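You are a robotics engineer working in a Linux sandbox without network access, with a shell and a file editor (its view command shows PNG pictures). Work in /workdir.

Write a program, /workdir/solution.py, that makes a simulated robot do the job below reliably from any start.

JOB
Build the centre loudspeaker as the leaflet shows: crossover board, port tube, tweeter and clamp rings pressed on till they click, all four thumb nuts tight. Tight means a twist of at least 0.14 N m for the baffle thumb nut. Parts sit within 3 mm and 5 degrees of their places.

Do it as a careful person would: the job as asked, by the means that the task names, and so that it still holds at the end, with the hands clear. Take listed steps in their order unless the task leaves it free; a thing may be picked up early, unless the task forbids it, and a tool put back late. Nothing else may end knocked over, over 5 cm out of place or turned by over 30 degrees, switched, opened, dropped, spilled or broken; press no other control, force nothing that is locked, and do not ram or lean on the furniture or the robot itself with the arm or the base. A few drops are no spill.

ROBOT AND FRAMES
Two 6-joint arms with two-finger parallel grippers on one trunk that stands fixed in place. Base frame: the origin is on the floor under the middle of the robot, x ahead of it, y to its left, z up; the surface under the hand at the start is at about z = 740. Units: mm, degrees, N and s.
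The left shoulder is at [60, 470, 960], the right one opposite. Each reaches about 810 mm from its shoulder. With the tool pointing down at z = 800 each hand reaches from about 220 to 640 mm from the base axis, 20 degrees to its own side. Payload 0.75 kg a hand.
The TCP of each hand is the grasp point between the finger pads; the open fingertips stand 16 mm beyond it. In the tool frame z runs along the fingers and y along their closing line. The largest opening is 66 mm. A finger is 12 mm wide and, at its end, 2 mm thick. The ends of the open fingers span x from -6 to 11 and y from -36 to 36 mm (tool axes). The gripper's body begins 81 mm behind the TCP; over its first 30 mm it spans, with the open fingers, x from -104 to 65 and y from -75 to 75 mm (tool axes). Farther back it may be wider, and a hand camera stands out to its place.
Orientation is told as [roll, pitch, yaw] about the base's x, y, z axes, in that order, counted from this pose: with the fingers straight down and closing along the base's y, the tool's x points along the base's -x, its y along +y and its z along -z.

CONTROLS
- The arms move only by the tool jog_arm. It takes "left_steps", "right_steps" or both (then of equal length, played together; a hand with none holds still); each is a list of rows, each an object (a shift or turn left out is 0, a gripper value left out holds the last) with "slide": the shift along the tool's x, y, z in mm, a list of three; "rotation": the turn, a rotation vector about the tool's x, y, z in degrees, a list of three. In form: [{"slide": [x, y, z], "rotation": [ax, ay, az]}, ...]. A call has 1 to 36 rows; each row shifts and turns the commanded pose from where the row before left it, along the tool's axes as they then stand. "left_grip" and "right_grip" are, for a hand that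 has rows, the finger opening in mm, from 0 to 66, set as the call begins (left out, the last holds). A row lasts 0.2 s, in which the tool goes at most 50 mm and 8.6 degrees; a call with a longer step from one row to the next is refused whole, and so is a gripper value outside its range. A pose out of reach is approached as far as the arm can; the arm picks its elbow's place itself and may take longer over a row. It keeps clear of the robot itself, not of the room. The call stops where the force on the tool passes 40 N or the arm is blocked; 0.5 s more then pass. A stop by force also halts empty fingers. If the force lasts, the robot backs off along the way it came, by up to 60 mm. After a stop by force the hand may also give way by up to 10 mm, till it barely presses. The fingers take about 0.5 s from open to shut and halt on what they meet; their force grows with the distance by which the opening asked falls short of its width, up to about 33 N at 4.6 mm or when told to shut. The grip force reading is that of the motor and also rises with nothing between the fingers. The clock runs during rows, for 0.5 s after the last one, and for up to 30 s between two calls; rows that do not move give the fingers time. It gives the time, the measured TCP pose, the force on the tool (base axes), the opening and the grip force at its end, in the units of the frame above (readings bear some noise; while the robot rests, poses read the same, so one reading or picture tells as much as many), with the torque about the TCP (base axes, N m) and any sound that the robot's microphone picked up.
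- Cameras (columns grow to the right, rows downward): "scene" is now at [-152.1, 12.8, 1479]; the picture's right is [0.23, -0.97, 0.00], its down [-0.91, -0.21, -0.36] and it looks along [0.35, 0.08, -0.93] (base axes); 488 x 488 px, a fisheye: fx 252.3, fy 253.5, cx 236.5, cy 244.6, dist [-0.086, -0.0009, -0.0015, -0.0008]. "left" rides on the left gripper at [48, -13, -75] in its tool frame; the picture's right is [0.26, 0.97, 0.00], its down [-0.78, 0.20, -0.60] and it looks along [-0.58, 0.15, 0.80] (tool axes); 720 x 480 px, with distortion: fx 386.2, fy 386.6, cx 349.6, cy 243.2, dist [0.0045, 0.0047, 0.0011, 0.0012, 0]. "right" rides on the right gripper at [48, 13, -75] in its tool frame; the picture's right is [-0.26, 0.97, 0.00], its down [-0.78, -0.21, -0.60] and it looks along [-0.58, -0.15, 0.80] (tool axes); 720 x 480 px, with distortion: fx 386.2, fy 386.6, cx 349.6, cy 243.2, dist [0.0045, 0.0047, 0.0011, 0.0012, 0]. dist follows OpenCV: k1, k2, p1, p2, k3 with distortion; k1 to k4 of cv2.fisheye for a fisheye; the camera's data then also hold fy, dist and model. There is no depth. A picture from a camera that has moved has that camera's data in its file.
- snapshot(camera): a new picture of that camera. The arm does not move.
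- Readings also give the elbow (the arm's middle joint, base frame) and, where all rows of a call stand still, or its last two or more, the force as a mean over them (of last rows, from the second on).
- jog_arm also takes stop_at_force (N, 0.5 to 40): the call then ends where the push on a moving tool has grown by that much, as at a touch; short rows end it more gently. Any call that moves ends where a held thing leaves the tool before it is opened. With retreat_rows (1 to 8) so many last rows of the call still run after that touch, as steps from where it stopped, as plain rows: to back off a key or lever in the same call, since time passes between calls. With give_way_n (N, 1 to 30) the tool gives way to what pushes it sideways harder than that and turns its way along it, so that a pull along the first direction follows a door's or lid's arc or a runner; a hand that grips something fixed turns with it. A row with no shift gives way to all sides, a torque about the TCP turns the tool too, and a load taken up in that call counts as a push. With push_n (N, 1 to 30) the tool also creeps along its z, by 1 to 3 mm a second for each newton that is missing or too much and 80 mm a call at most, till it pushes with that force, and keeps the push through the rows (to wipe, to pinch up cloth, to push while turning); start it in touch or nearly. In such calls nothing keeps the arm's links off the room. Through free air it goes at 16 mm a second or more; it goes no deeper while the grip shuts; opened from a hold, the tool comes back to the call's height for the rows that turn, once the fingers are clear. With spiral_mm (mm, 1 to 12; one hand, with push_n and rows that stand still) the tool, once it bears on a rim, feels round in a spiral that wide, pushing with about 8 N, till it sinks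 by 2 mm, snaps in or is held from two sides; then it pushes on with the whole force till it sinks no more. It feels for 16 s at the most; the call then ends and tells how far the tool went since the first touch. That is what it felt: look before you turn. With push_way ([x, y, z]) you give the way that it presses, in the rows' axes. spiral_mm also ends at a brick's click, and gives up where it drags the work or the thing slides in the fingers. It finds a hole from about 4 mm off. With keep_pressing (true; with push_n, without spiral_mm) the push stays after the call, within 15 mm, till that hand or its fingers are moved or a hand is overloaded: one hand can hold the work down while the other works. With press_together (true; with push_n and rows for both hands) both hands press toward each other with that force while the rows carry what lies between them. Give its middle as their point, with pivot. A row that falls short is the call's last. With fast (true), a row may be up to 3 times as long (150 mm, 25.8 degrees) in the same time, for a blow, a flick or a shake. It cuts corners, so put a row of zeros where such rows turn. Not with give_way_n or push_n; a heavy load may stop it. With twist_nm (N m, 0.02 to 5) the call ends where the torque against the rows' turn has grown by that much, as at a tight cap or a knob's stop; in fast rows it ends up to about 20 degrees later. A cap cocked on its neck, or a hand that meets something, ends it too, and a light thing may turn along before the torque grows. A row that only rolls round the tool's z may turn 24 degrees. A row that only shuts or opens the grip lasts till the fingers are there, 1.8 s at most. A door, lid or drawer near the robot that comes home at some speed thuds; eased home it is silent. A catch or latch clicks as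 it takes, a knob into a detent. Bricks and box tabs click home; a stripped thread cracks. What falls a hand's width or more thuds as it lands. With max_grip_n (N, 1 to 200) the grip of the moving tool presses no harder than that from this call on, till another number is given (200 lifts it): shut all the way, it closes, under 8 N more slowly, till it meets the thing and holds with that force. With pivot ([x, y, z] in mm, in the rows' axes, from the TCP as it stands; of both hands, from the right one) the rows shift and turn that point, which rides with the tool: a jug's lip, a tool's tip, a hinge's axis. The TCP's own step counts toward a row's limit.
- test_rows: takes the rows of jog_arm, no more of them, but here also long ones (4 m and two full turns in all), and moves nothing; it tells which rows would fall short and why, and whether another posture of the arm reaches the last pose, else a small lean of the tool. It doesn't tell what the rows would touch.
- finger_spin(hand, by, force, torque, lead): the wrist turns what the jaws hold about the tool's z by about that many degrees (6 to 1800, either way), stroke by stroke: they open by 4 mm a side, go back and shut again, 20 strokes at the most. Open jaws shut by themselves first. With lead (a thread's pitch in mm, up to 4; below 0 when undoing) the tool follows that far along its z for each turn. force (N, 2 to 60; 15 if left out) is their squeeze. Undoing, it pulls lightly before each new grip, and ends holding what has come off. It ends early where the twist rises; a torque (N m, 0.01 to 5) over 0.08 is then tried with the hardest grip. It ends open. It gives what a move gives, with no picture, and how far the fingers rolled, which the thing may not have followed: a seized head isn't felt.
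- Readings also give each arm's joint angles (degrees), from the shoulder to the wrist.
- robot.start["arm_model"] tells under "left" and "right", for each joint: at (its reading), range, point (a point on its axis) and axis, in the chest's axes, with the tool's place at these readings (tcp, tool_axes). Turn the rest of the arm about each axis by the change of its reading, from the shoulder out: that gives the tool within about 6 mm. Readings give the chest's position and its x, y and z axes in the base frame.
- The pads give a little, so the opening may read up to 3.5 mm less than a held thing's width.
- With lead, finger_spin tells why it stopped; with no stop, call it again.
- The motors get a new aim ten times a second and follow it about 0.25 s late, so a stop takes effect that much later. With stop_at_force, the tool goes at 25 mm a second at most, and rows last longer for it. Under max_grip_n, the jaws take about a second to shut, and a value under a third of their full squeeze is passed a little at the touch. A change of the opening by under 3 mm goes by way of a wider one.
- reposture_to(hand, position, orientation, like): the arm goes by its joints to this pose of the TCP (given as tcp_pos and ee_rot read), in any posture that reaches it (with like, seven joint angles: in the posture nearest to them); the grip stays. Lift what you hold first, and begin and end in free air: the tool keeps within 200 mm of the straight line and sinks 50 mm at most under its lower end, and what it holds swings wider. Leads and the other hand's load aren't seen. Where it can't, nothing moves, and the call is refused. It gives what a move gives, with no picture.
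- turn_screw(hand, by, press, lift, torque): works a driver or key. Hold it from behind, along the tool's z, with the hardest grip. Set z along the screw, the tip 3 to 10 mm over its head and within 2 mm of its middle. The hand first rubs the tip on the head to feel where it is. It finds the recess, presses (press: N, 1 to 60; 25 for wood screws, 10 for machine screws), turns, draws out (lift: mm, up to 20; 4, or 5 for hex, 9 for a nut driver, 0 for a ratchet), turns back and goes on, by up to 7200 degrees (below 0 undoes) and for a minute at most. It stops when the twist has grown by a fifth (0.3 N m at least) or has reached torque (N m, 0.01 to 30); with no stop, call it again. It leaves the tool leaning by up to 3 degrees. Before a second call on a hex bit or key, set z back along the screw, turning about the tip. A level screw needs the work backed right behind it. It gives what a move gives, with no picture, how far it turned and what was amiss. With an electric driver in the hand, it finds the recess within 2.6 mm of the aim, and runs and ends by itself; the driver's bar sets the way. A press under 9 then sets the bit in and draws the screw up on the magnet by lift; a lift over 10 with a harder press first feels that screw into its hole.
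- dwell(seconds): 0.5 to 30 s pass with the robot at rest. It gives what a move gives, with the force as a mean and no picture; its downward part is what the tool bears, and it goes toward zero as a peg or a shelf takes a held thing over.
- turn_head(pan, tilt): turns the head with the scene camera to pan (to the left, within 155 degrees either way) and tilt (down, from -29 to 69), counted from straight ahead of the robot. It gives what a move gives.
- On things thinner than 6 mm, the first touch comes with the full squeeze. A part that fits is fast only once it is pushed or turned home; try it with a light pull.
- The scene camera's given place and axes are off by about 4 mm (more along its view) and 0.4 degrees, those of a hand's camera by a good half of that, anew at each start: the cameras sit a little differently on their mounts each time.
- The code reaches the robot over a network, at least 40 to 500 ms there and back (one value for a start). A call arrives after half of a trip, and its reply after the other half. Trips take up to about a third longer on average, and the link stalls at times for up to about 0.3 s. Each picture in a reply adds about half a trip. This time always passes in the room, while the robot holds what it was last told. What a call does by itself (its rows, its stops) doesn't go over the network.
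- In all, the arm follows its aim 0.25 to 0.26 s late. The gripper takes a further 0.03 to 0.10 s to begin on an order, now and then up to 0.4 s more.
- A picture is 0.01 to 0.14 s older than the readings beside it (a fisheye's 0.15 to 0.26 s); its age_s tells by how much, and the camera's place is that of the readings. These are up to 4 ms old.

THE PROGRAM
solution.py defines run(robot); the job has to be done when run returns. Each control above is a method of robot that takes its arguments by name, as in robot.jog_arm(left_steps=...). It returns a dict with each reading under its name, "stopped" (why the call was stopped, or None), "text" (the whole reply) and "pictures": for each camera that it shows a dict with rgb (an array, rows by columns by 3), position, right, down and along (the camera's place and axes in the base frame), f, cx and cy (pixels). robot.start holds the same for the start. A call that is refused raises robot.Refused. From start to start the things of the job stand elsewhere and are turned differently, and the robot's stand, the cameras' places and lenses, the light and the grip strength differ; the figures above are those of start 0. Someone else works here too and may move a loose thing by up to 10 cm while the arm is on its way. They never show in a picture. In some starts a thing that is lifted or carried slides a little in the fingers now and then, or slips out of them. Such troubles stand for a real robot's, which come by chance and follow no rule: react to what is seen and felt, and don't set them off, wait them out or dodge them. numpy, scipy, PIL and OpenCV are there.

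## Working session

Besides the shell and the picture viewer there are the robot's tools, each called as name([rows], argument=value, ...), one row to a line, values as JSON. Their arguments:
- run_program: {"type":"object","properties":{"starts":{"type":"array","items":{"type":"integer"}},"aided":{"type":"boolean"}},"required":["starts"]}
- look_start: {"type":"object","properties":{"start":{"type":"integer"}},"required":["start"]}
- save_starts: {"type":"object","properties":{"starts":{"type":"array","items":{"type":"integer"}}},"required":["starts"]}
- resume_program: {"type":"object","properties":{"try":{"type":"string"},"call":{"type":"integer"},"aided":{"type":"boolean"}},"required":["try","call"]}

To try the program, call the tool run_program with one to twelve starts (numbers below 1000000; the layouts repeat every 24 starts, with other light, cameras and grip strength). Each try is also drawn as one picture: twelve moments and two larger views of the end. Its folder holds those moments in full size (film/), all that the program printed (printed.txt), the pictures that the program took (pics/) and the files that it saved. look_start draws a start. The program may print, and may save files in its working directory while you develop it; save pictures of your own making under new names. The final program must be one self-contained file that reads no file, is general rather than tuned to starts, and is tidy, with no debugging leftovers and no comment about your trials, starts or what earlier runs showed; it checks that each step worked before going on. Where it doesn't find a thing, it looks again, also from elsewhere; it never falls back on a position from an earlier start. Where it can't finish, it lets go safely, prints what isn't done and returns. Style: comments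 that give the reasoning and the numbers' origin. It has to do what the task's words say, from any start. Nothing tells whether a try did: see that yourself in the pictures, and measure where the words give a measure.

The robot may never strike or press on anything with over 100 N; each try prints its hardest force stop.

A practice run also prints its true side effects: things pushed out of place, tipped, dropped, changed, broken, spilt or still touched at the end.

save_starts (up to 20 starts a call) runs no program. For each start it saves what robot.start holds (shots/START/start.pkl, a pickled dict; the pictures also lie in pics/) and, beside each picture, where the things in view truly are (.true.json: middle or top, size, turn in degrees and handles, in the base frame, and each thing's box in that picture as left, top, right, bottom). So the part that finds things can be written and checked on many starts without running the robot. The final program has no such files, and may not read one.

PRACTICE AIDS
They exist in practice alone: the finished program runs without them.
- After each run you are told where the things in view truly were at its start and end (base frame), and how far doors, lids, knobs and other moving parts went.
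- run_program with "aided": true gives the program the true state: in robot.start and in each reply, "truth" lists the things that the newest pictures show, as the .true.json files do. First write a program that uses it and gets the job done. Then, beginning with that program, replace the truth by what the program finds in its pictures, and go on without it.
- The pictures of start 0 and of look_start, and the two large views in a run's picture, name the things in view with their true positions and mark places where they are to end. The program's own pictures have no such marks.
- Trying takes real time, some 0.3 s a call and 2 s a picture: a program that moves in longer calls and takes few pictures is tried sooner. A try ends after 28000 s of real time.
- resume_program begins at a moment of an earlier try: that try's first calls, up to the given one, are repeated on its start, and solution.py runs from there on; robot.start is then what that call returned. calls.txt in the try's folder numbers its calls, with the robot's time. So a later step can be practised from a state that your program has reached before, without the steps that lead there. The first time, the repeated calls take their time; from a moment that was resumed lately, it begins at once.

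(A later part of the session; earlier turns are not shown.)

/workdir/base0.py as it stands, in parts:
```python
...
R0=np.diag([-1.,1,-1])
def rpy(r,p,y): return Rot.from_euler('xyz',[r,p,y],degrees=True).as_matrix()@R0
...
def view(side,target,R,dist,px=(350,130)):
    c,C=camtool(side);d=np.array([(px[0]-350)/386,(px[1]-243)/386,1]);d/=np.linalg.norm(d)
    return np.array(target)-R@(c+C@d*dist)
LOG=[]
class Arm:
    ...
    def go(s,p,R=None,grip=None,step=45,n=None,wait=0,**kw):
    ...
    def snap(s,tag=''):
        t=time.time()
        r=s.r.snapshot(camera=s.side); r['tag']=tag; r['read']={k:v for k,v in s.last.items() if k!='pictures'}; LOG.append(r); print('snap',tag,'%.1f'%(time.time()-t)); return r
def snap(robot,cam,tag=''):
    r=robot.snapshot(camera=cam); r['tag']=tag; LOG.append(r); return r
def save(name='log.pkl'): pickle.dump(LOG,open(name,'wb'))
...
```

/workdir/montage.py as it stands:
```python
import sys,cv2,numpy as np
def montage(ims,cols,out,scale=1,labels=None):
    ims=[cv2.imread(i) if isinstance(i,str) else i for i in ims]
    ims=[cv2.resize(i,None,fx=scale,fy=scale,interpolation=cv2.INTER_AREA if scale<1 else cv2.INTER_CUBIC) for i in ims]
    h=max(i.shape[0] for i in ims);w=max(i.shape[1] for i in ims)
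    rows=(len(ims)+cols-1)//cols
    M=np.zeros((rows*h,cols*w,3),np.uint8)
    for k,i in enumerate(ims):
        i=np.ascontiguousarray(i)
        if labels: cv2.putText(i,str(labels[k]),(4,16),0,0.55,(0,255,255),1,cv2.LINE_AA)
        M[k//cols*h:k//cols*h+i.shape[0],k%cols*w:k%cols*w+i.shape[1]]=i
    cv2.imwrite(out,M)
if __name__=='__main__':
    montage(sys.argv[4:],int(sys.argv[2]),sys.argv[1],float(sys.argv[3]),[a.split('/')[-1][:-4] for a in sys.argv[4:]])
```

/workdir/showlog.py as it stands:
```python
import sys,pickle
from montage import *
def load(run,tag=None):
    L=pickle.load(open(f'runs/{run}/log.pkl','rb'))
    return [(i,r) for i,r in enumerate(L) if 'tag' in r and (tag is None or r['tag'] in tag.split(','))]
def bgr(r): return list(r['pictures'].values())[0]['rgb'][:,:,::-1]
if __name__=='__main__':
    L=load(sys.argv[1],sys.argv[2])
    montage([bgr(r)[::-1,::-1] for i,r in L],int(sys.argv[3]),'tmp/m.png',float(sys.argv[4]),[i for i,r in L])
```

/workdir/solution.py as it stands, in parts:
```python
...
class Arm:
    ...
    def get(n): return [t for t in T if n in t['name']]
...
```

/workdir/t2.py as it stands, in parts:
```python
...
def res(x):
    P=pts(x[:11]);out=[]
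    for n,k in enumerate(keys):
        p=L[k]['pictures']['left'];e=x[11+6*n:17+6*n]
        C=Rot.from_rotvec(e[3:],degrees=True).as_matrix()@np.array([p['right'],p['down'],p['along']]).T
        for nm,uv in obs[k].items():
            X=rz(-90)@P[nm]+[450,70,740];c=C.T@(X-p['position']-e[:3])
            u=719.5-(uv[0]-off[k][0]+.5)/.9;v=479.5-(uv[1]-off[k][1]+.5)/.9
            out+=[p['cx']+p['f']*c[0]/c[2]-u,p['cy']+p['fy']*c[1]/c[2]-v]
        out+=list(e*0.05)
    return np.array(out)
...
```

View /workdir/tmp/m.png

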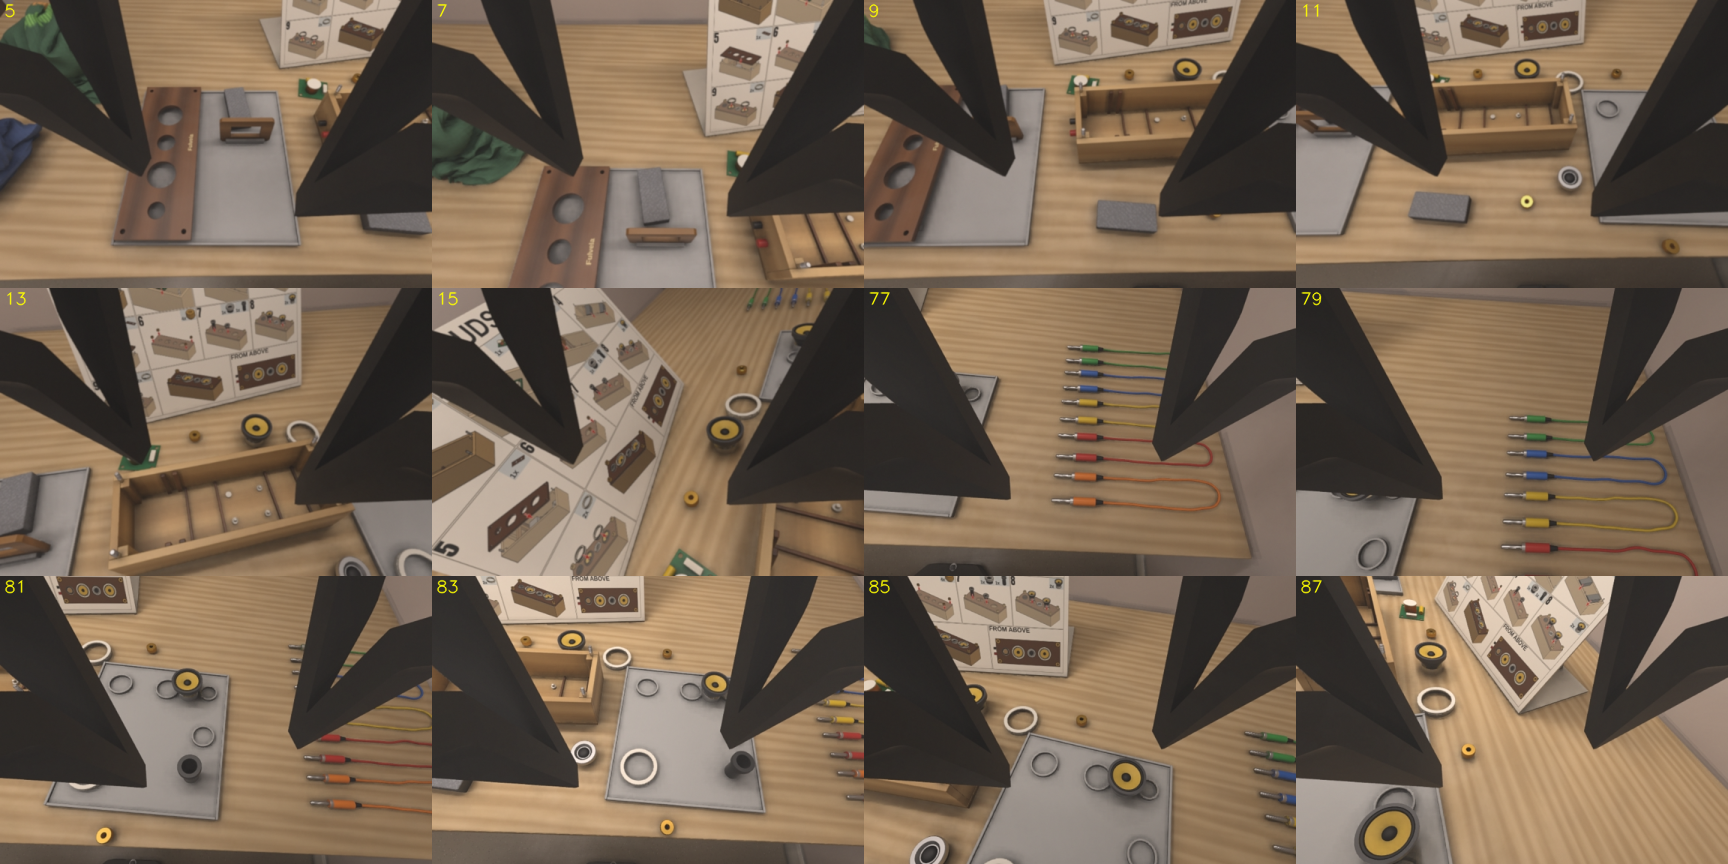

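View /workdir/tmp/m1.png

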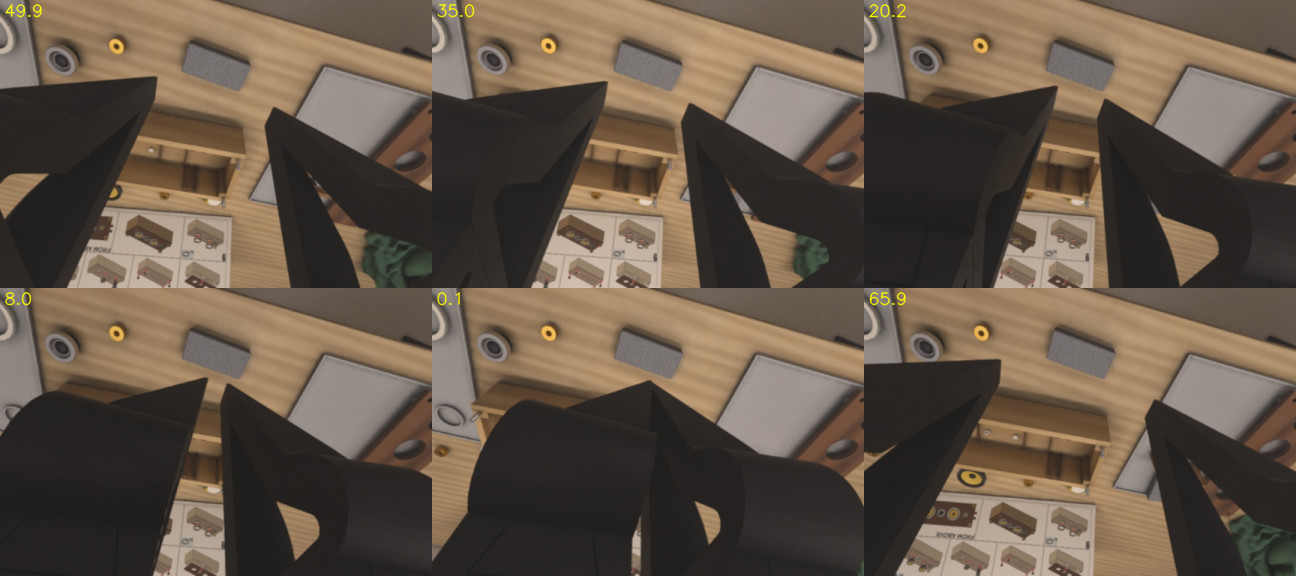

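```bash
cd /workdir; mkdir -p src; cat > src/a_geometry.py <<'E'
import itertools

import cv2
import numpy as np
from scipy.spatial.transform import Rotation

# ----------------------------------------------------------------------------
# Geometry. Poses are 4 x 4 matrices; lengths are mm and angles degrees.
# ----------------------------------------------------------------------------

EX, EY, EZ = np.eye(3)


def rot(vector):
    """Pose that turns by a rotation vector."""
    pose = np.eye(4)
    pose[:3, :3] = cv2.Rodrigues(np.radians(np.asarray(vector, float)))[0]
    return pose


def rx(angle):
    return rot(EX * angle)


def ry(angle):
    return rot(EY * angle)


def rz(angle):
    return rot(EZ * angle)


def shift(x=0.0, y=0.0, z=0.0):
    pose = np.eye(4)
    pose[:3, 3] = x, y, z
    return pose


def inv(pose):
    out = np.eye(4)
    out[:3, :3] = pose[:3, :3].T
    out[:3, 3] = -out[:3, :3] @ pose[:3, 3]
    return out


def apply(pose, points):
    return np.asarray(points, float) @ pose[:3, :3].T + pose[:3, 3]


def norm(vectors):
    return np.linalg.norm(vectors, axis=-1)


def unit(vectors):
    vectors = np.asarray(vectors, float)
    return vectors / np.maximum(norm(vectors), 1e-9)[..., None]


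def wrap(angle, period=360.0):
    return (angle + period / 2) % period - period / 2


def heading(vector):
    return float(np.degrees(np.arctan2(vector[1], vector[0])))


def turn_of(pose):
    return Rotation.from_matrix(pose[:3, :3]).as_rotvec(degrees=True)


def tilt_of(pose):
    """Angle between the pose's z axis and the z axis of its parent frame."""
    return float(np.degrees(np.arccos(np.clip(pose[2, 2], -1, 1))))


def swing(start, end):
    """The smallest rotation vector that takes one direction into another."""
    axis = np.cross(unit(start), unit(end))
    angle = np.degrees(np.arctan2(norm(axis), unit(start) @ unit(end)))
    return unit(axis) * angle


def motion(step, about=(0, 0, 0)):
    """Pose of a six-vector: a shift, and a turn about a point."""
    pose = rot(step[3:6])
    about = np.asarray(about, float)
    pose[:3, 3] = about + step[:3] - pose[:3, :3] @ about
    return pose


def moved(pose, step):
    """The pose shifted, and turned about its own origin, in parent axes."""
    return motion(np.asarray(step, float), pose[:3, 3]) @ pose


def difference(goal, pose):
    """The six-vector for which moved(pose, step) is goal."""
    return np.r_[goal[:3, 3] - pose[:3, 3], turn_of(goal @ inv(pose))]


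def flat_pose(x, y, z, yaw=0.0):
    return shift(x, y, z) @ rz(yaw)


def levelled(pose, z=None):
    """The pose with its tilt taken out, and put at height z if given."""
    return flat_pose(*pose[:2, 3], pose[2, 3] if z is None else z,
                     heading(pose[:, 0]))


def lever(offset):
    """Maps a six-vector about one point to one about a point at offset."""
    out = np.eye(6)
    out[:3, 3:] = np.radians(np.cross(np.eye(3), offset).T)
    return out


def both_axes(pose):
    """The pose's rotation, for six-vectors."""
    return np.kron(np.eye(2), pose[:3, :3])


def grid(*axes):
    """All combinations of the given values, one to a row."""
    return np.array(list(itertools.product(*axes)), float)


def span(low, high, step):
    """Evenly spaced values from low to high, at most step apart."""
    return np.linspace(low, high, int(np.ceil(abs(high - low) / step)) + 1)


E
cat > src/b_shapes.py <<'E'
# ----------------------------------------------------------------------------
# Shapes: the edges by which a thing is known, and the solids that hide them.
# ----------------------------------------------------------------------------

# How the colour changes across an edge, going away from the face that it
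# bounds, as weights on red, green and blue. ANY takes a change of any kind.
ANY = (0.0, 0.0, 0.0)
DARK = (0.34, 0.33, 0.33)
LIGHT = (-0.34, -0.33, -0.33)
PALE = (0.0, -0.2, -0.8)
GREEN = (1.0, -0.2, 0.0)
YELLOW = (-0.5, -0.5, 0.0)
BRASS = (-0.15, 0.0, 1.0)


class Shape:
    """Edge samples and convex solids of a thing, in its own frame."""

    def __init__(self, step=3.0):
        self.step = step
        self.samples = np.zeros((0, 12))  # point, tangent, outward, colour
        self.boxes = []
        self.cones = []
        self.flanks = []

    @staticmethod
    def _rows(points, tangent, outward, colour):
        return np.hstack([np.broadcast_to(np.asarray(part, float), points.shape)
                          for part in (points, tangent, outward, colour)])

    def _line_rows(self, start, end, outward, colour, step=None):
        start, way = np.array(start, float), np.subtract(end, start)
        count = max(2, int(norm(way) / (step or self.step)))
        along = (np.arange(count)[:, None] + 1) / (count + 1)
        return self._rows(start + along * way, unit(way), outward, colour)

    def line(self, start, end, outward, colour=ANY, step=None):
        self.samples = np.vstack([self.samples, self._line_rows(
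            start, end, outward, colour, step)])

    def circle(self, centre, radius, colour=ANY, step=None):
        """A level circle; colour is that of the disc inside it."""
        count = max(12, int(2 * np.pi * radius / (step or self.step)))
        angle = np.arange(count) * 2 * np.pi / count
        out = np.c_[np.cos(angle), np.sin(angle), np.zeros(count)]
        self.samples = np.vstack([self.samples, self._rows(
            centre + radius * out, np.cross(EZ, out), out, colour)])

    def rectangle(self, xs, ys, z, colour=ANY, step=None):
        for x, y, sign in zip(sorted(xs), sorted(ys), (-1, 1)):
            self.line((x, ys[0], z), (x, ys[1], z), sign * EX, colour, step)
            self.line((xs[0], y, z), (xs[1], y, z), sign * EY, colour, step)

    def uprights(self, xs, ys, zs, colour=ANY, step=None):
        for x, y in itertools.product(xs, ys):
            outward = np.sign([x - np.mean(xs), y - np.mean(ys), 0])
            self.line((x, y, zs[0]), (x, y, zs[1]), outward, colour, step)

    def box(self, xs, ys, zs):
        self.boxes.append(np.sort([xs, ys, zs], axis=1).T.astype(float))

    def cone(self, centre, zs, radii, colour=None):
        """An upright round solid; with a colour, its flanks are edges too."""
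        cone = np.array(centre, float), zs, np.broadcast_to(radii, 2)
        self.cones.append(cone)
        if colour is not None:
            self.flanks.append((cone, colour))

    def add(self, other, offset):
        """Take in another shape that sits unturned at an offset."""
        offset = np.array(offset, float)
        self.samples = np.vstack([self.samples,
                                  other.samples + np.r_[offset, np.zeros(9)]])
        self.boxes += [box + offset for box in other.boxes]

        def placed(cone):
            return cone[0] + offset[:2], np.add(cone[1], offset[2]), cone[2]

        self.cones += [placed(cone) for cone in other.cones]
        self.flanks += [(placed(cone), hue) for cone, hue in other.flanks]

    def hides(self, points, eye, grow=-0.25):
        """Which points lie behind the solids, grown by a margin."""
        way = eye - points
        way[np.abs(way) < 1e-6] = 1e-6
        hidden = np.zeros(len(points), bool)
        for low, high in self.boxes:
            near, far = (low - grow - points) / way, (high + grow - points) / way
            hidden |= (np.maximum(np.minimum(near, far).max(1), 0)
                       < np.minimum(np.maximum(near, far).min(1), 1))
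        level = (way[:, :2] ** 2).sum(1)
        for centre, zs, radii in self.cones:
            # A cone counts as three cylinders that lie inside it.
            cuts = np.linspace(0, 1, 2 if radii[0] == radii[1] else 4)
            offset = points[:, :2] - centre
            nearest = -(offset * way[:, :2]).sum(1) / level
            for part in zip(cuts, cuts[1:]):
                low, high = np.interp(part, (0, 1), zs)
                ends = np.sort(np.clip(
                    (np.array([[low - grow], [high + grow]]) - points[:, 2])
                    / way[:, 2], 0, 1), axis=0)
                closest = offset + np.clip(nearest, *ends)[:, None] * way[:, :2]
                radius = np.interp(part, (0, 1), radii).min() + grow
                hidden |= (ends[0] < ends[1]) & (norm(closest) < radius)
        return hidden

    def edges(self, eye):
        """The edge samples that can be seen from a point."""
        rows = [self.samples]
        for (centre, zs, radii), colour in self.flanks:
            to_eye = eye[:2] - centre
            slope = (radii[1] - radii[0]) / (zs[1] - zs[0])
            cosine = (radii[0] + slope * (eye[2] - zs[0])) / norm(to_eye)
            if abs(cosine) < 0.98:
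                for sign in (-1, 1):
                    out = rz(heading(to_eye)
                             + sign * np.degrees(np.arccos(cosine)))[:3, 0]
                    rows.append(self._line_rows(
                        *(np.r_[centre, z] + r * out for z, r in zip(zs, radii)),
                        out, colour, min(self.step, 2.0)))
        rows = np.vstack(rows)
        return rows[~self.hides(rows[:, :3], eye)]


E
cat > src/d_view.py <<'E'
# ----------------------------------------------------------------------------
# Pictures, and fitting a shape's edges to them.
# ----------------------------------------------------------------------------

# An edge is taken to be found to within a third of a pixel, but neighbouring
# samples share their errors; this larger spread keeps fits from being too sure.
EDGE_PX = 1.0


class Fit:
    """A fitted pose, with what the picture says about it."""

    def __init__(self, pose, sureness, share, count):
        self.pose = pose
        self.sureness = sureness  # information on moved(pose, step)
        self.share = share  # of the edge samples in view, the part that matched
        self.count = count

    def good(self, share=0.5, count=30):
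        return self.share >= share and self.count >= count


class View:
    """One picture, with the pose that its camera is believed to have had."""

    def __init__(self, picture, camera=None):
        self.rgb = np.ascontiguousarray(picture["rgb"])
        self.size = np.array(self.rgb.shape[1::-1])
        self.focal = np.array([picture["f"], picture.get("fy", picture["f"])])
        self.centre = np.array([picture["cx"], picture["cy"]])
        self.lens = np.asarray(picture.get("dist", np.zeros(5)), float)
        self.fisheye = picture.get("model") == "fisheye"
        self.given = shift(*picture["position"])
        self.given[:3, :3] = Rotation.from_matrix(np.column_stack(
            [picture[axis] for axis in ("right", "down", "along")])).as_matrix()
        self.camera = self.given if camera is None else camera
        self.smooth = cv2.GaussianBlur(self.rgb.astype(np.float32), (0, 0), 0.7)
        self.free = np.ones(self.rgb.shape[:2], bool)  # not behind the fingers
        self.slopes = {}

    def pixels(self, local):
        """Pixels of points given in the camera's frame."""
        flat = local[..., :2] / np.maximum(local[..., 2:], 1.0)
        square = (flat ** 2).sum(-1, keepdims=True)
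        if self.fisheye:
            radius = np.sqrt(square) + 1e-9
            angle = np.arctan(radius)
            flat = flat / radius * angle * np.polyval(
                np.r_[self.lens[3::-1], 1.0], angle ** 2)
        else:
            skew = self.lens[3:1:-1]
            square = np.minimum(square, 9.0)
            flat = (flat * (1 + square * (self.lens[0] + self.lens[1] * square)
                            + 2 * np.clip(flat @ skew, -0.1, 0.1)[..., None])
                    + square * skew)
        return flat * self.focal + self.centre

    def project(self, points):
        return self.pixels(apply(inv(self.camera), points))

    def on_level(self, pixels, z):
        """Where the rays through pixels of a hand camera meet a level plane."""
        matrix = np.diag(np.r_[self.focal, 1.0])
        matrix[:2, 2] = self.centre
        flat = cv2.undistortPoints(np.reshape(pixels, (-1, 1, 2)).astype(float),
                                   matrix, self.lens)[:, 0]
        rays = np.c_[flat, np.ones(len(flat))] @ self.camera[:3, :3].T
        eye = self.camera[:3, 3]
        return eye + rays * (z - eye[2]) / np.minimum(rays[:, 2:], -1e-3)

    def sees(self, pixels, border=3):
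        """Which pixels are in the picture and clear of the fingers."""
        inside = ((pixels > border) & (pixels < self.size - 1 - border)).all(-1)
        index = np.clip(pixels + 0.5, 0, self.size - 1).astype(int)
        return inside & self.free[index[..., 1], index[..., 0]]

    def visible(self, shape, pose, cover=()):
        """Edge samples of a shape that no (shape, pose) of cover hides."""
        eye = self.camera[:3, 3]
        rows = shape.edges(apply(inv(pose), eye))
        for other, place in cover:
            rows = rows[~other.hides(apply(inv(place) @ pose, rows[:, :3]),
                                     apply(inv(place), eye), 1.5)]
        return rows

    def outline(self, rows, pose):
        """Pixels of edge samples, and their outward normals in the picture."""
        here = self.project(apply(pose, rows[:, :3]))
        along, out = (self.project(apply(pose, rows[:, :3] + 0.1 * way)) - here
                      for way in (rows[:, 3:6], rows[:, 6:9]))
        normal = unit(along[:, ::-1] * (1, -1))
        return here, normal * np.where((normal * out).sum(1) < 0, -1, 1)[:, None]

    def rank(self, shape, pose, steps, about=None, blur=2.0, cover=()):
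        """How well a shape's edges lie on the picture's, after each step."""
        if blur not in self.slopes:
            soft = cv2.GaussianBlur(self.smooth, (0, 0), blur)
            scale = blur / 8 / (soft.mean(2, keepdims=True) + 25)
            self.slopes[blur] = np.stack(
                [cv2.Sobel(soft, -1, *way) * scale for way in ((1, 0), (0, 1))],
                2).reshape(-1, 2, 3)
        rows = self.visible(shape, pose, cover)
        rows = rows[::len(rows) // 250 + 1]
        if not len(rows):
            return np.zeros(len(steps))
        normal = self.outline(rows, pose)[1].astype(np.float32)
        about = pose[:3, 3] if about is None else about
        arms = apply(pose, rows[:, :3]) - about
        scores = []
        for some in np.array_split(steps, len(steps) // 500 + 1):
            turns = Rotation.from_rotvec(some[:, 3:], degrees=True).as_matrix()
            pixels = self.project(arms @ turns.transpose(0, 2, 1)
                                  + about + some[:, None, :3])
            seen = self.sees(pixels)
            index = np.clip(pixels + 0.5, 0, self.size - 1).astype(int)
            slope = np.einsum("knac,na->knc", self.slopes[blur][
                index[..., 1] * self.size[0] + index[..., 0]], normal)
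            strength = np.clip(response(slope, rows[:, 9:]) / 0.08, -0.3, 1)
            # A few samples that happen to lie on edges are no evidence.
            scores.append((strength * seen).sum(1)
                          / (seen.sum(1) + 0.15 * len(rows)))
        return np.concatenate(scores)

    def search(self, shape, pose, steps, about=None, blur=2.0, cover=()):
        """The pose after the step that ranks best, and its score."""
        about = pose[:3, 3] if about is None else about
        scores = self.rank(shape, pose, steps, about, blur, cover)
        return motion(steps[scores.argmax()], about) @ pose, scores.max()

    def match(self, pixels, normal, colour, reach):
        """Offsets along the normals to the likeliest edges, and their worth."""
        steps = np.arange(-reach - 2, reach + 3)
        profile = 0
        for aside in (-1, 0, 1):
            where = (pixels + aside * normal[:, ::-1] * (1, -1))[:, None] \
                + steps[:, None] * normal[:, None]
            profile = profile + cv2.remap(
                self.smooth, where.astype(np.float32), None, cv2.INTER_LINEAR,
                borderMode=cv2.BORDER_REPLICATE) / 3
        slope = response((profile[:, 2:] - profile[:, :-2]) / 2, colour[:, None])
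        before, here, after = slope[:, :-2], slope[:, 1:-1], slope[:, 2:]
        # The grain of the wood stays under a contrast of about 1 % a pixel.
        contrast = here / (profile[:, 2:-2].mean(2) + 25)
        offsets = steps[2:-2] + 0.5 * (before - after) / np.minimum(
            before - 2 * here + after, -1e-6)
        worth = np.clip((contrast - 0.008) / 0.03, 0, 1)
        worth *= (here >= before) & (here > after) & self.sees(
            pixels[:, None] + steps[2:-2, None] * normal[:, None])
        liking = (worth * np.clip(contrast, 0, 0.15) ** 0.5
                  / (1 + (1.5 * steps[2:-2] / reach) ** 2))
        best = np.arange(len(pixels)), liking.argmax(1)
        return np.where(worth[best] > 0, offsets[best], 0), worth[best]

    def fit(self, shape, pose, spread, about=None, cover=(), prior=None,
            reaches=(8, 5, 3, 2, 2)):
        """Move a shape until its edges lie on those in the picture.

        spread tells how far the pose may be from prior: six standard
        deviations or a covariance, for a step in world axes about a point.
        """
        prior = pose if prior is None else prior
        spread = np.asarray(spread, float)
        doubt = np.diag(spread ** 2) if spread.ndim == 1 else spread
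        to_origin = lever(np.zeros(3) if about is None else prior[:3, 3] - about)
        pull = np.linalg.inv(to_origin @ doubt @ to_origin.T)
        result = Fit(pose, np.zeros((6, 6)), 0.0, 0)
        for reach in reaches:
            rows = self.visible(shape, pose, cover)
            pixels, normal = self.outline(rows, pose)
            seen = self.sees(pixels)
            if seen.sum() < 8:
                return Fit(pose, np.zeros((6, 6)), 0.0, 0)
            rows, pixels, normal = rows[seen], pixels[seen], normal[seen]
            offsets, worth = self.match(pixels, normal, rows[:, 9:], reach)
            points = apply(pose, rows[:, :3])
            by_shift = np.stack(
                [((self.project(points + 0.1 * axis) - pixels) * normal).sum(1)
                 for axis in np.eye(3)], 1) / 0.1
            slopes = np.c_[by_shift,
                           np.radians(np.cross(points - pose[:3, 3], by_shift))]
            back, step = difference(prior, pose), np.zeros(6)
            for width in np.array([0.8, 0.5, 0.35, 0.3, 0.3]) * reach:
                left = offsets - slopes @ step
                weight = worth / (1 + (left / width) ** 2) ** 1.5 / EDGE_PX ** 2
                sureness = slopes.T @ (slopes * weight[:, None])
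                step = np.linalg.solve(
                    sureness + pull, slopes.T @ (weight * offsets) + pull @ back)
            pose = moved(pose, step)
            hit = (worth > 0.15) & (np.abs(offsets - slopes @ step) < 1.2)
            result = Fit(pose, sureness, float(hit.mean()), int(hit.sum()))
        return result


def response(slope, colour):
    """Strength of colour slopes in the sense that their edges should have."""
    return np.where(colour.any(-1), (slope * colour).sum(-1),
                    np.sqrt((slope ** 2).mean(-1)))


E
cat > dev.py <<'E'
import glob,pickle,sys,time,json
_src=''.join(open(f).read() for f in sorted(glob.glob('/workdir/src/[a-y]_*.py')))
open('/workdir/tmp/all.py','w').write(_src)
exec(compile(_src,'/workdir/tmp/all.py','exec'))
np.set_printoptions(suppress=True,linewidth=200,precision=2)
from montage import montage
def loadlog(run,tag=None):
    L=pickle.load(open(f'/workdir/runs/{run}/log.pkl','rb'))
    return [(i,r) for i,r in enumerate(L) if 'tag' in r and (tag is None or r['tag'] in tag.split(','))]
def darkmask(v):
    d=(v.smooth.max(2)<75).astype(np.uint8)
    d=cv2.morphologyEx(d,cv2.MORPH_OPEN,np.ones((7,7)))
    n,lab,st,_=cv2.connectedComponentsWithStats(d)
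    m=np.isin(lab,[i for i in range(1,n) if st[i,4]>15000])
    v.free=cv2.dilate(m.astype(np.uint8),np.ones((11,11)))==0
def draw(v,items,img=None,k=1):
    img=cv2.resize(v.rgb[:,:,::-1],None,fx=k,fy=k,interpolation=cv2.INTER_CUBIC) if img is None else img
    for n,(shape,pose) in enumerate(items):
        rows=v.visible(shape,pose)
        px=v.project(apply(pose,rows[:,:3]))
        for p in px[v.sees(px)]: cv2.circle(img,tuple((((p+.5)*k-.5)*16).astype(int).tolist()),14,[(255,255,0),(255,0,255),(0,255,0),(0,0,255)][n%4],-1,cv2.LINE_AA,4)
    return img
def truecab(T):
    t=[t for t in T if 'cabinet' in t['name']][0]
    return flat_pose(*t['centre'][:2],740,t['yaw'])@shift(6,0,0)
def bundle(make,dims,views,poses,free=None,rounds=(4,3,2,2),spread=(20,20,20,10,10,10),each=None):
    """fit the dims of a shape and its pose in each view"""
    free=free or list(dims); dims=dict(dims); poses=list(poses); pri=list(poses)
    for reach in rounds:
        sh=make(**dims); alt=[make(**{**dims,k:dims[k]+0.001}) for k in free]
        H=np.eye(len(free))*0.05;b=np.zeros(len(free));sq=[]
        for i,v in enumerate(views):
            poses[i]=v.fit(sh,poses[i],spread,reaches=(reach,reach),prior=pri[i]).pose;P=poses[i]
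            eye=apply(inv(P),v.camera[:3,3])
            def allrows(s):
                h=s.hides; s.hides=lambda p,e:np.zeros(len(p),bool); r=s.edges(eye); s.hides=h; return r
            rows=allrows(sh); keep=~sh.hides(rows[:,:3],eye)
            px,n=v.outline(rows,P); keep&=v.sees(px)
            if keep.sum()<20: continue
            off,w=v.match(px[keep],n[keep],rows[keep,9:],reach); sq+=list(off[w>.2]); w=w/(1+(off/(0.4*reach))**2)
            A=[]
            for a in alt:
                r2=allrows(a)
                A.append(((v.project(apply(P,r2[:,:3]))-px)*n).sum(1)[keep]/0.001 if len(r2)==len(rows) else np.zeros(keep.sum()))
            A=np.array(A).T
            B=np.array([((v.project(apply(moved(P,e*0.01),rows[:,:3]))-px)*n).sum(1)[keep]/0.01 for e in np.eye(6)]).T
            Bi=np.linalg.inv(B.T@(B*w[:,None])+np.diag(1/np.square(spread)));AB=A.T@(B*w[:,None])
            H+=A.T@(A*w[:,None])-AB@Bi@AB.T;b+=A.T@(w*off)-AB@Bi@(B.T@(w*off)+difference(pri[i],P)/np.square(spread))
        d=np.linalg.solve(H,b)
        for k,x in zip(free,d): dims[k]+=float(x)
    print(' '.join('%s=%.2f(%.2f)'%(k,dims[k],s) for k,s in zip(free,np.sqrt(np.diag(np.linalg.inv(H))))),'median px %.2f'%np.median(np.abs(sq)))
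    return dims,poses
E
cat > t3.py <<'E'
from dev import *
def cab(H,ix,iy,F,sx,sy,sr,x1,x2,py,pz,pr,r1,r2,rw,ry,rz,b1,b2,b3,b4,bw,bz,by,kx,ky,kz,ox,oy,st,ty,tz,tr):
    s=Shape(4.01)
    s.rectangle((-ox,ox),(-oy,oy),H);s.rectangle((-ix,ix),(-iy,iy),H)
    s.uprights((-ox,ox),(-oy,oy),(0,H))
    s.box((-ox,ox),(-oy,oy),(0,F))
    for g in (-1,1):
        s.box((-ox,ox),(g*iy,g*oy),(0,H));s.box((g*ix,g*ox),(-oy,oy),(0,H))
        for h in (-1,1):
            s.cone((h*sx,g*sy),(H+6,94.5),sr,ANY);s.circle((h*sx,g*sy,96),st)
            s.box((h*kx,h*ix),(g*ky,g*iy),(0,kz))
            s.line((h*kx,g*ky,kz),(h*ix,g*ky,kz),-g*EY);s.line((h*kx,g*ky,kz),(h*kx,g*iy,kz),-h*EX)
        for x in (r1,r2):
            b=((x-rw,x+rw),(g*ry,g*iy),(F,rz));s.box(*b)
            s.uprights(*b,DARK)
            s.rectangle(b[0],b[1],rz)
        for x in (x1,x2): s.circle((x,g*py,pz),pr,PALE)
    for x in (b1,b2,b3,b4):
        b=((x-bw,x+bw),(-by,by),(F,bz));s.box(*b)
        s.rectangle(b[0],b[1],bz,DARK);s.rectangle(b[0],b[1],F,DARK)
    return s
D=dict(H=74.5,ix=137,iy=47,F=8,sx=135,sy=45,sr=3,x1=3.5,x2=53.5,py=20,pz=15,pr=4,r1=-83,r2=-67,rw=3,ry=41,rz=70.5,b1=-61,b2=-15,b3=70,b4=116,bw=1.5,bz=13,by=45,kx=125,ky=35,kz=73,ox=145,oy=55,st=2,ty=12,tz=30,tr=5)
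if __name__=='__main__':
    L=dict(loadlog('005_start15','cab'))
    E={18:[-1.2,8.7,4.4,0.4,0.8,2.5],20:[0.,7.9,4.3,0.7,1.,2.6],12:[2.6,4.1,3.5,1.4,0.7,2.7],14:[1.3,7.2,5.3,0.6,1.3,2.7],16:[2.7,8.8,2.9,0.,1.2,2.4],10:[3.,5.9,4.7,0.7,1.3,2.8],22:[0.3,7.5,2.9,1.,0.,2.3],24:[2.3,5.8,2.9,1.4,0.7,2.4]}
    V=[]
    for k,e in E.items():
        v=View(L[k]['pictures']['left']);v.camera=moved(v.camera,e);darkmask(v);V.append(v)
    P=[flat_pose(450,70,740,-90)]*len(V)
    D,P=bundle(cab,D,V,P,[k for k in D if k not in('ox','ty','tz','tr')],rounds=(6,5,4,3,3,2,2,2))
    montage([draw(v,[(cab(**D),p)],k=1.2) for v,p in list(zip(V,P))[:4]],2,'tmp/m.png')
    for p in P: print(difference(p,flat_pose(450,70,740,-90)))
E
python3 t3.py
```

```text
H=74.50(4.47) ix=136.59(0.05) iy=46.42(0.04) F=10.37(0.18) sx=134.22(0.05) sy=44.25(0.05) sr=2.96(0.03) x1=5.18(0.20) x2=55.30(0.27) py=20.05(0.07) pz=13.69(0.30) pr=4.35(0.04) r1=-83.04(0.08) r2=-66.78(0.09) rw=2.77(0.04) ry=41.64(0.06) rz=70.48(0.16) b1=-60.03(0.08) b2=-12.75(0.12) b3=70.01(0.19) b4=116.51(0.24) bw=0.97(0.02) bz=10.88(0.18) by=46.19(0.10) kx=125.42(0.09) ky=35.35(0.09) kz=74.47(0.16) oy=55.04(0.05) st=1.95(0.03) median px 0.30
[ 0.07  0.78  2.08 -0.16 -0.23  0.01]
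[ 0.23  0.52  1.59 -0.21  0.02  0.15]
[ 1.33  0.16  0.57  0.3  -0.21  0.13]
[-0.27  0.9   2.   -0.03  0.51  0.23]
[ 0.44 -0.6   0.97 -0.95  0.28 -0.12]
[ 0.77 -0.3   1.19 -0.05  0.34  0.29]
[ 1.    1.26  0.34  0.38 -0.86 -0.1 ]
[ 0.78  0.76  0.28  0.55 -0.61 -0.08]
```

View /workdir/tmp/m.png

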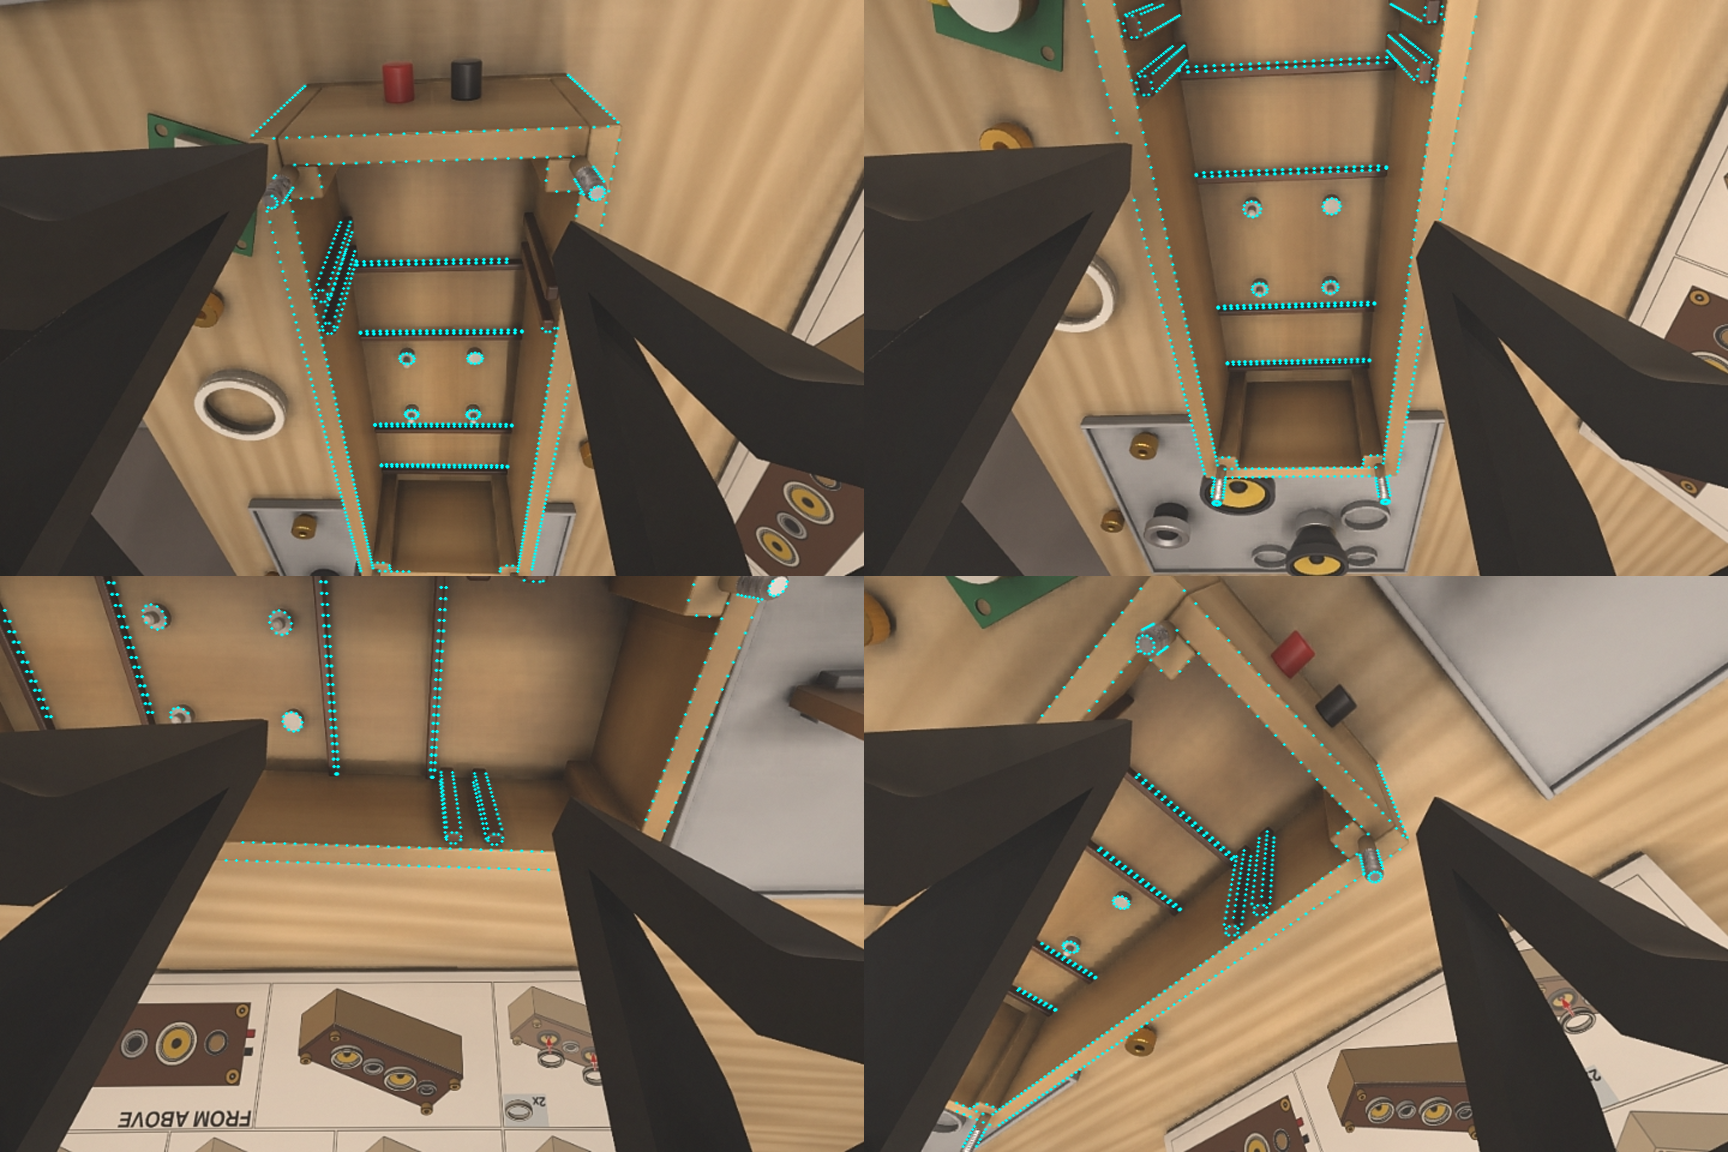

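```bash
cd /workdir; cat base0.py > solution.py; cat >> solution.py <<'E'
import io,contextlib
def run(robot):
    buf=io.StringIO()
    try:
        with contextlib.redirect_stdout(buf): body(robot)
    finally: open('out.txt','w').write(buf.getvalue()); save()
def body(robot):
    LOG.append(robot.start)
    L,R=Arm(robot,'left'),Arm(robot,'right')
    L.go([520,200,1000],rpy(0,-25,-30)@rz(0),wait=2);L.snap('leaflet')
    L.go([540,120,1000],rpy(0,-35,-30)@rz(0),wait=2);L.snap('leaflet')
    L.go([350,120,930],rpy(0,0,0),wait=2)
    for i in range(3):
        p=L.snap('x')['pictures']['left'];print('NOISE',p['position'],L.last['left_tcp_pos'],p['along'],L.last['left_ee_rot']);L.last=robot.dwell(seconds=0.5)
    r=robot.test_rows(left_steps=[dict(slide=[0,0,1])]);print('TEST',r)
    r=robot.test_rows(left_steps=[dict(slide=[-400,0,1])]);print('TEST',r)
    Rv=rz(90)@ry(-65)@R0@rz(-15)
    R.go(view('right',[350,120,1000],Rv,330,(350,200)),Rv,wait=2)
    for yaw in (0,-45,-90,-135,-180):
        L.go(L.p,rpy(0,0,yaw),wait=2); R.go(R.p,wait=1); R.snap('grip')
    R.go(view('right',[350,120,955],Rv,220,(350,160)),Rv,wait=2)
    for yaw,gap in ((-180,66),(-90,66),(-90,20),(0,20)):
        L.go(L.p,rpy(0,0,yaw),grip=gap,wait=3); R.go(R.p,wait=1); R.snap('grip')
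    r=robot.reposture_to(hand='right',position=[350,-300,1000],orientation=[0,0,0]);print('REPOST',r['text'])
    r=robot.finger_spin(hand='right',by=200);print('SPIN',r['text'])
E
```

```text
(no output)
```

run_program(starts=[15])

```text
start 15: the program ran to its end; ended at 64 s after 44 calls; force stops 0; side effects: none; picture: runs/008_start15/film.png
truly, at the start (base frame, mm): speaker cabinet middle [450.0, 70.0, 788.0], turned -90.0 degrees; window brace middle [449.0, 326.0, 778.0], turned 3.0 degrees; front baffle middle [410.0, 464.0, 762.0], turned 3.0 degrees; felt pad middle [308.0, 319.0, 757.0], turned 3.0 degrees; felt pad middle [382.0, 323.0, 757.0], turned 3.0 degrees; woofer middle [404.0, -147.0, 767.0], turned -138.0 degrees; woofer middle [460.0, -260.0, 767.0], turned 20.0 degrees; crossover board middle [335.0, 162.0, 751.0], turned 70.0 degrees; tweeter middle [330.0, -243.0, 758.0], turned 172.0 degrees; port tube middle [307.0, -427.0, 767.0], turned 77.0 degrees; clamp ring middle [387.0, -448.0, 746.0], turned 78.0 degrees; clamp ring middle [314.0, 8.0, 746.0], turned 129.0 degrees; baffle thumb nut middle [557.0, -39.0, 747.0], turned 134.0 degrees; baffle thumb nut middle [315.0, 94.0, 747.0], turned -15.0 degrees; speaker driver tray middle [420.0, -240.0, 746.0], turned -90.0 degrees; speaker leaflet middle [742.0, 77.0, 873.0], turned -87.0 degrees
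truly, at the end (base frame, mm): speaker cabinet middle [450.0, 70.0, 788.0], turned -90.0 degrees; window brace middle [449.0, 326.0, 778.0], turned 3.0 degrees; front baffle middle [410.0, 464.0, 762.0], turned 3.0 degrees; felt pad middle [308.0, 319.0, 757.0], turned 3.0 degrees; felt pad middle [382.0, 323.0, 757.0], turned 3.0 degrees; woofer middle [404.0, -147.0, 767.0], turned -138.0 degrees; woofer middle [460.0, -260.0, 767.0], turned 20.0 degrees; crossover board middle [335.0, 162.0, 751.0], turned 70.0 degrees; tweeter middle [330.0, -243.0, 758.0], turned 172.0 degrees; port tube middle [307.0, -427.0, 767.0], turned 77.0 degrees; clamp ring middle [387.0, -448.0, 746.0], turned 78.0 degrees; clamp ring middle [314.0, 8.0, 746.0], turned 129.0 degrees; baffle thumb nut middle [557.0, -39.0, 747.0], turned 134.0 degrees; speaker driver tray middle [420.0, -240.0, 746.0], turned -90.0 degrees; speaker panel tray middle [414.0, 390.0, 749.0], turned -87.0 degrees; orange plug middle [340.0, -571.0, 746.0], turned -80.0 degrees
```

```bash
cd /workdir; grep -v '^left cmd\|^right cmd\|^snap\|^left_\|^chest\|^head' runs/008_start15/out.txt | cut -c1-700; python3 showlog.py 008_start15 grip 3 0.8; cp tmp/m.png tmp/m1.png;  python3 showlog.py 008_start15 leaflet 2 1.25
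```

```text
NOISE [305.  107.1 996.2] [351.7, 120.3, 922.0] [ 0.5705  0.1608 -0.8054] [0.5, 0.4, 0.1]
NOISE [304.7 107.2 996.4] [351.2, 120.5, 922.2] [ 0.5704  0.1608 -0.8055] [0.6, 0.5, 0.1]
NOISE [304.5 107.3 996.6] [350.9, 120.6, 922.4] [ 0.5704  0.1608 -0.8055] [0.6, 0.5, 0.0]
TEST {'stopped': None, 'text': 'every row is in reach', 'every row is in reach': '', 'pictures': {}}
TEST {'stopped': None, 'text': 'left hand would fall short: row 1 (row 1: the arm is stretched; short by 227.0 mm and 0.0 degrees; no clear posture reaches the last pose from here)', 'left hand would fall short': 'row 1 (row 1: the arm is stretched; short by 227.0 mm and 0.0 degrees; no clear posture reaches the last pose from here)', 'pictures': {}}
REPOST time: 58.9
right_tcp_pos: [348.3, -299.1, 986.6]
right_ee_rot: [-1.1, 2.0, 0.4]
right_force: [2.1, 1.4, -6.3]
right_moment: [0.19, -0.21, 0.0]
right_finger_gap: 66.2
right_gripper_force: 0.0
right_joint angles: [30.6, -1.3, 0.0, 105.8, 0.1, 77.9, 30.2]
right_elbow: [104.3, -440.6, 1259.1]
SPIN time: 64.1
right_tcp_pos: [349.3, -300.4, 988.3]
right_ee_rot: [-1.2, 1.7, 0.2]
right_force: [5.2, 2.4, -1.9]
right_mean force: [5.15, 2.66, -2.41]
right_moment: [0.04, 0.07, 0.01]
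right_finger_gap: 0.0
right_gripper_force: 18.7
right_joint angles: [30.5, -1.5, 0.0, 105.7, -0.1, 77.9, 30.2]
right_elbow: [105.9, -443.9, 1261.6]
fingers rolled: 0.0
strokes: 0
stopped: the jaws are shut, and hold nothing
```

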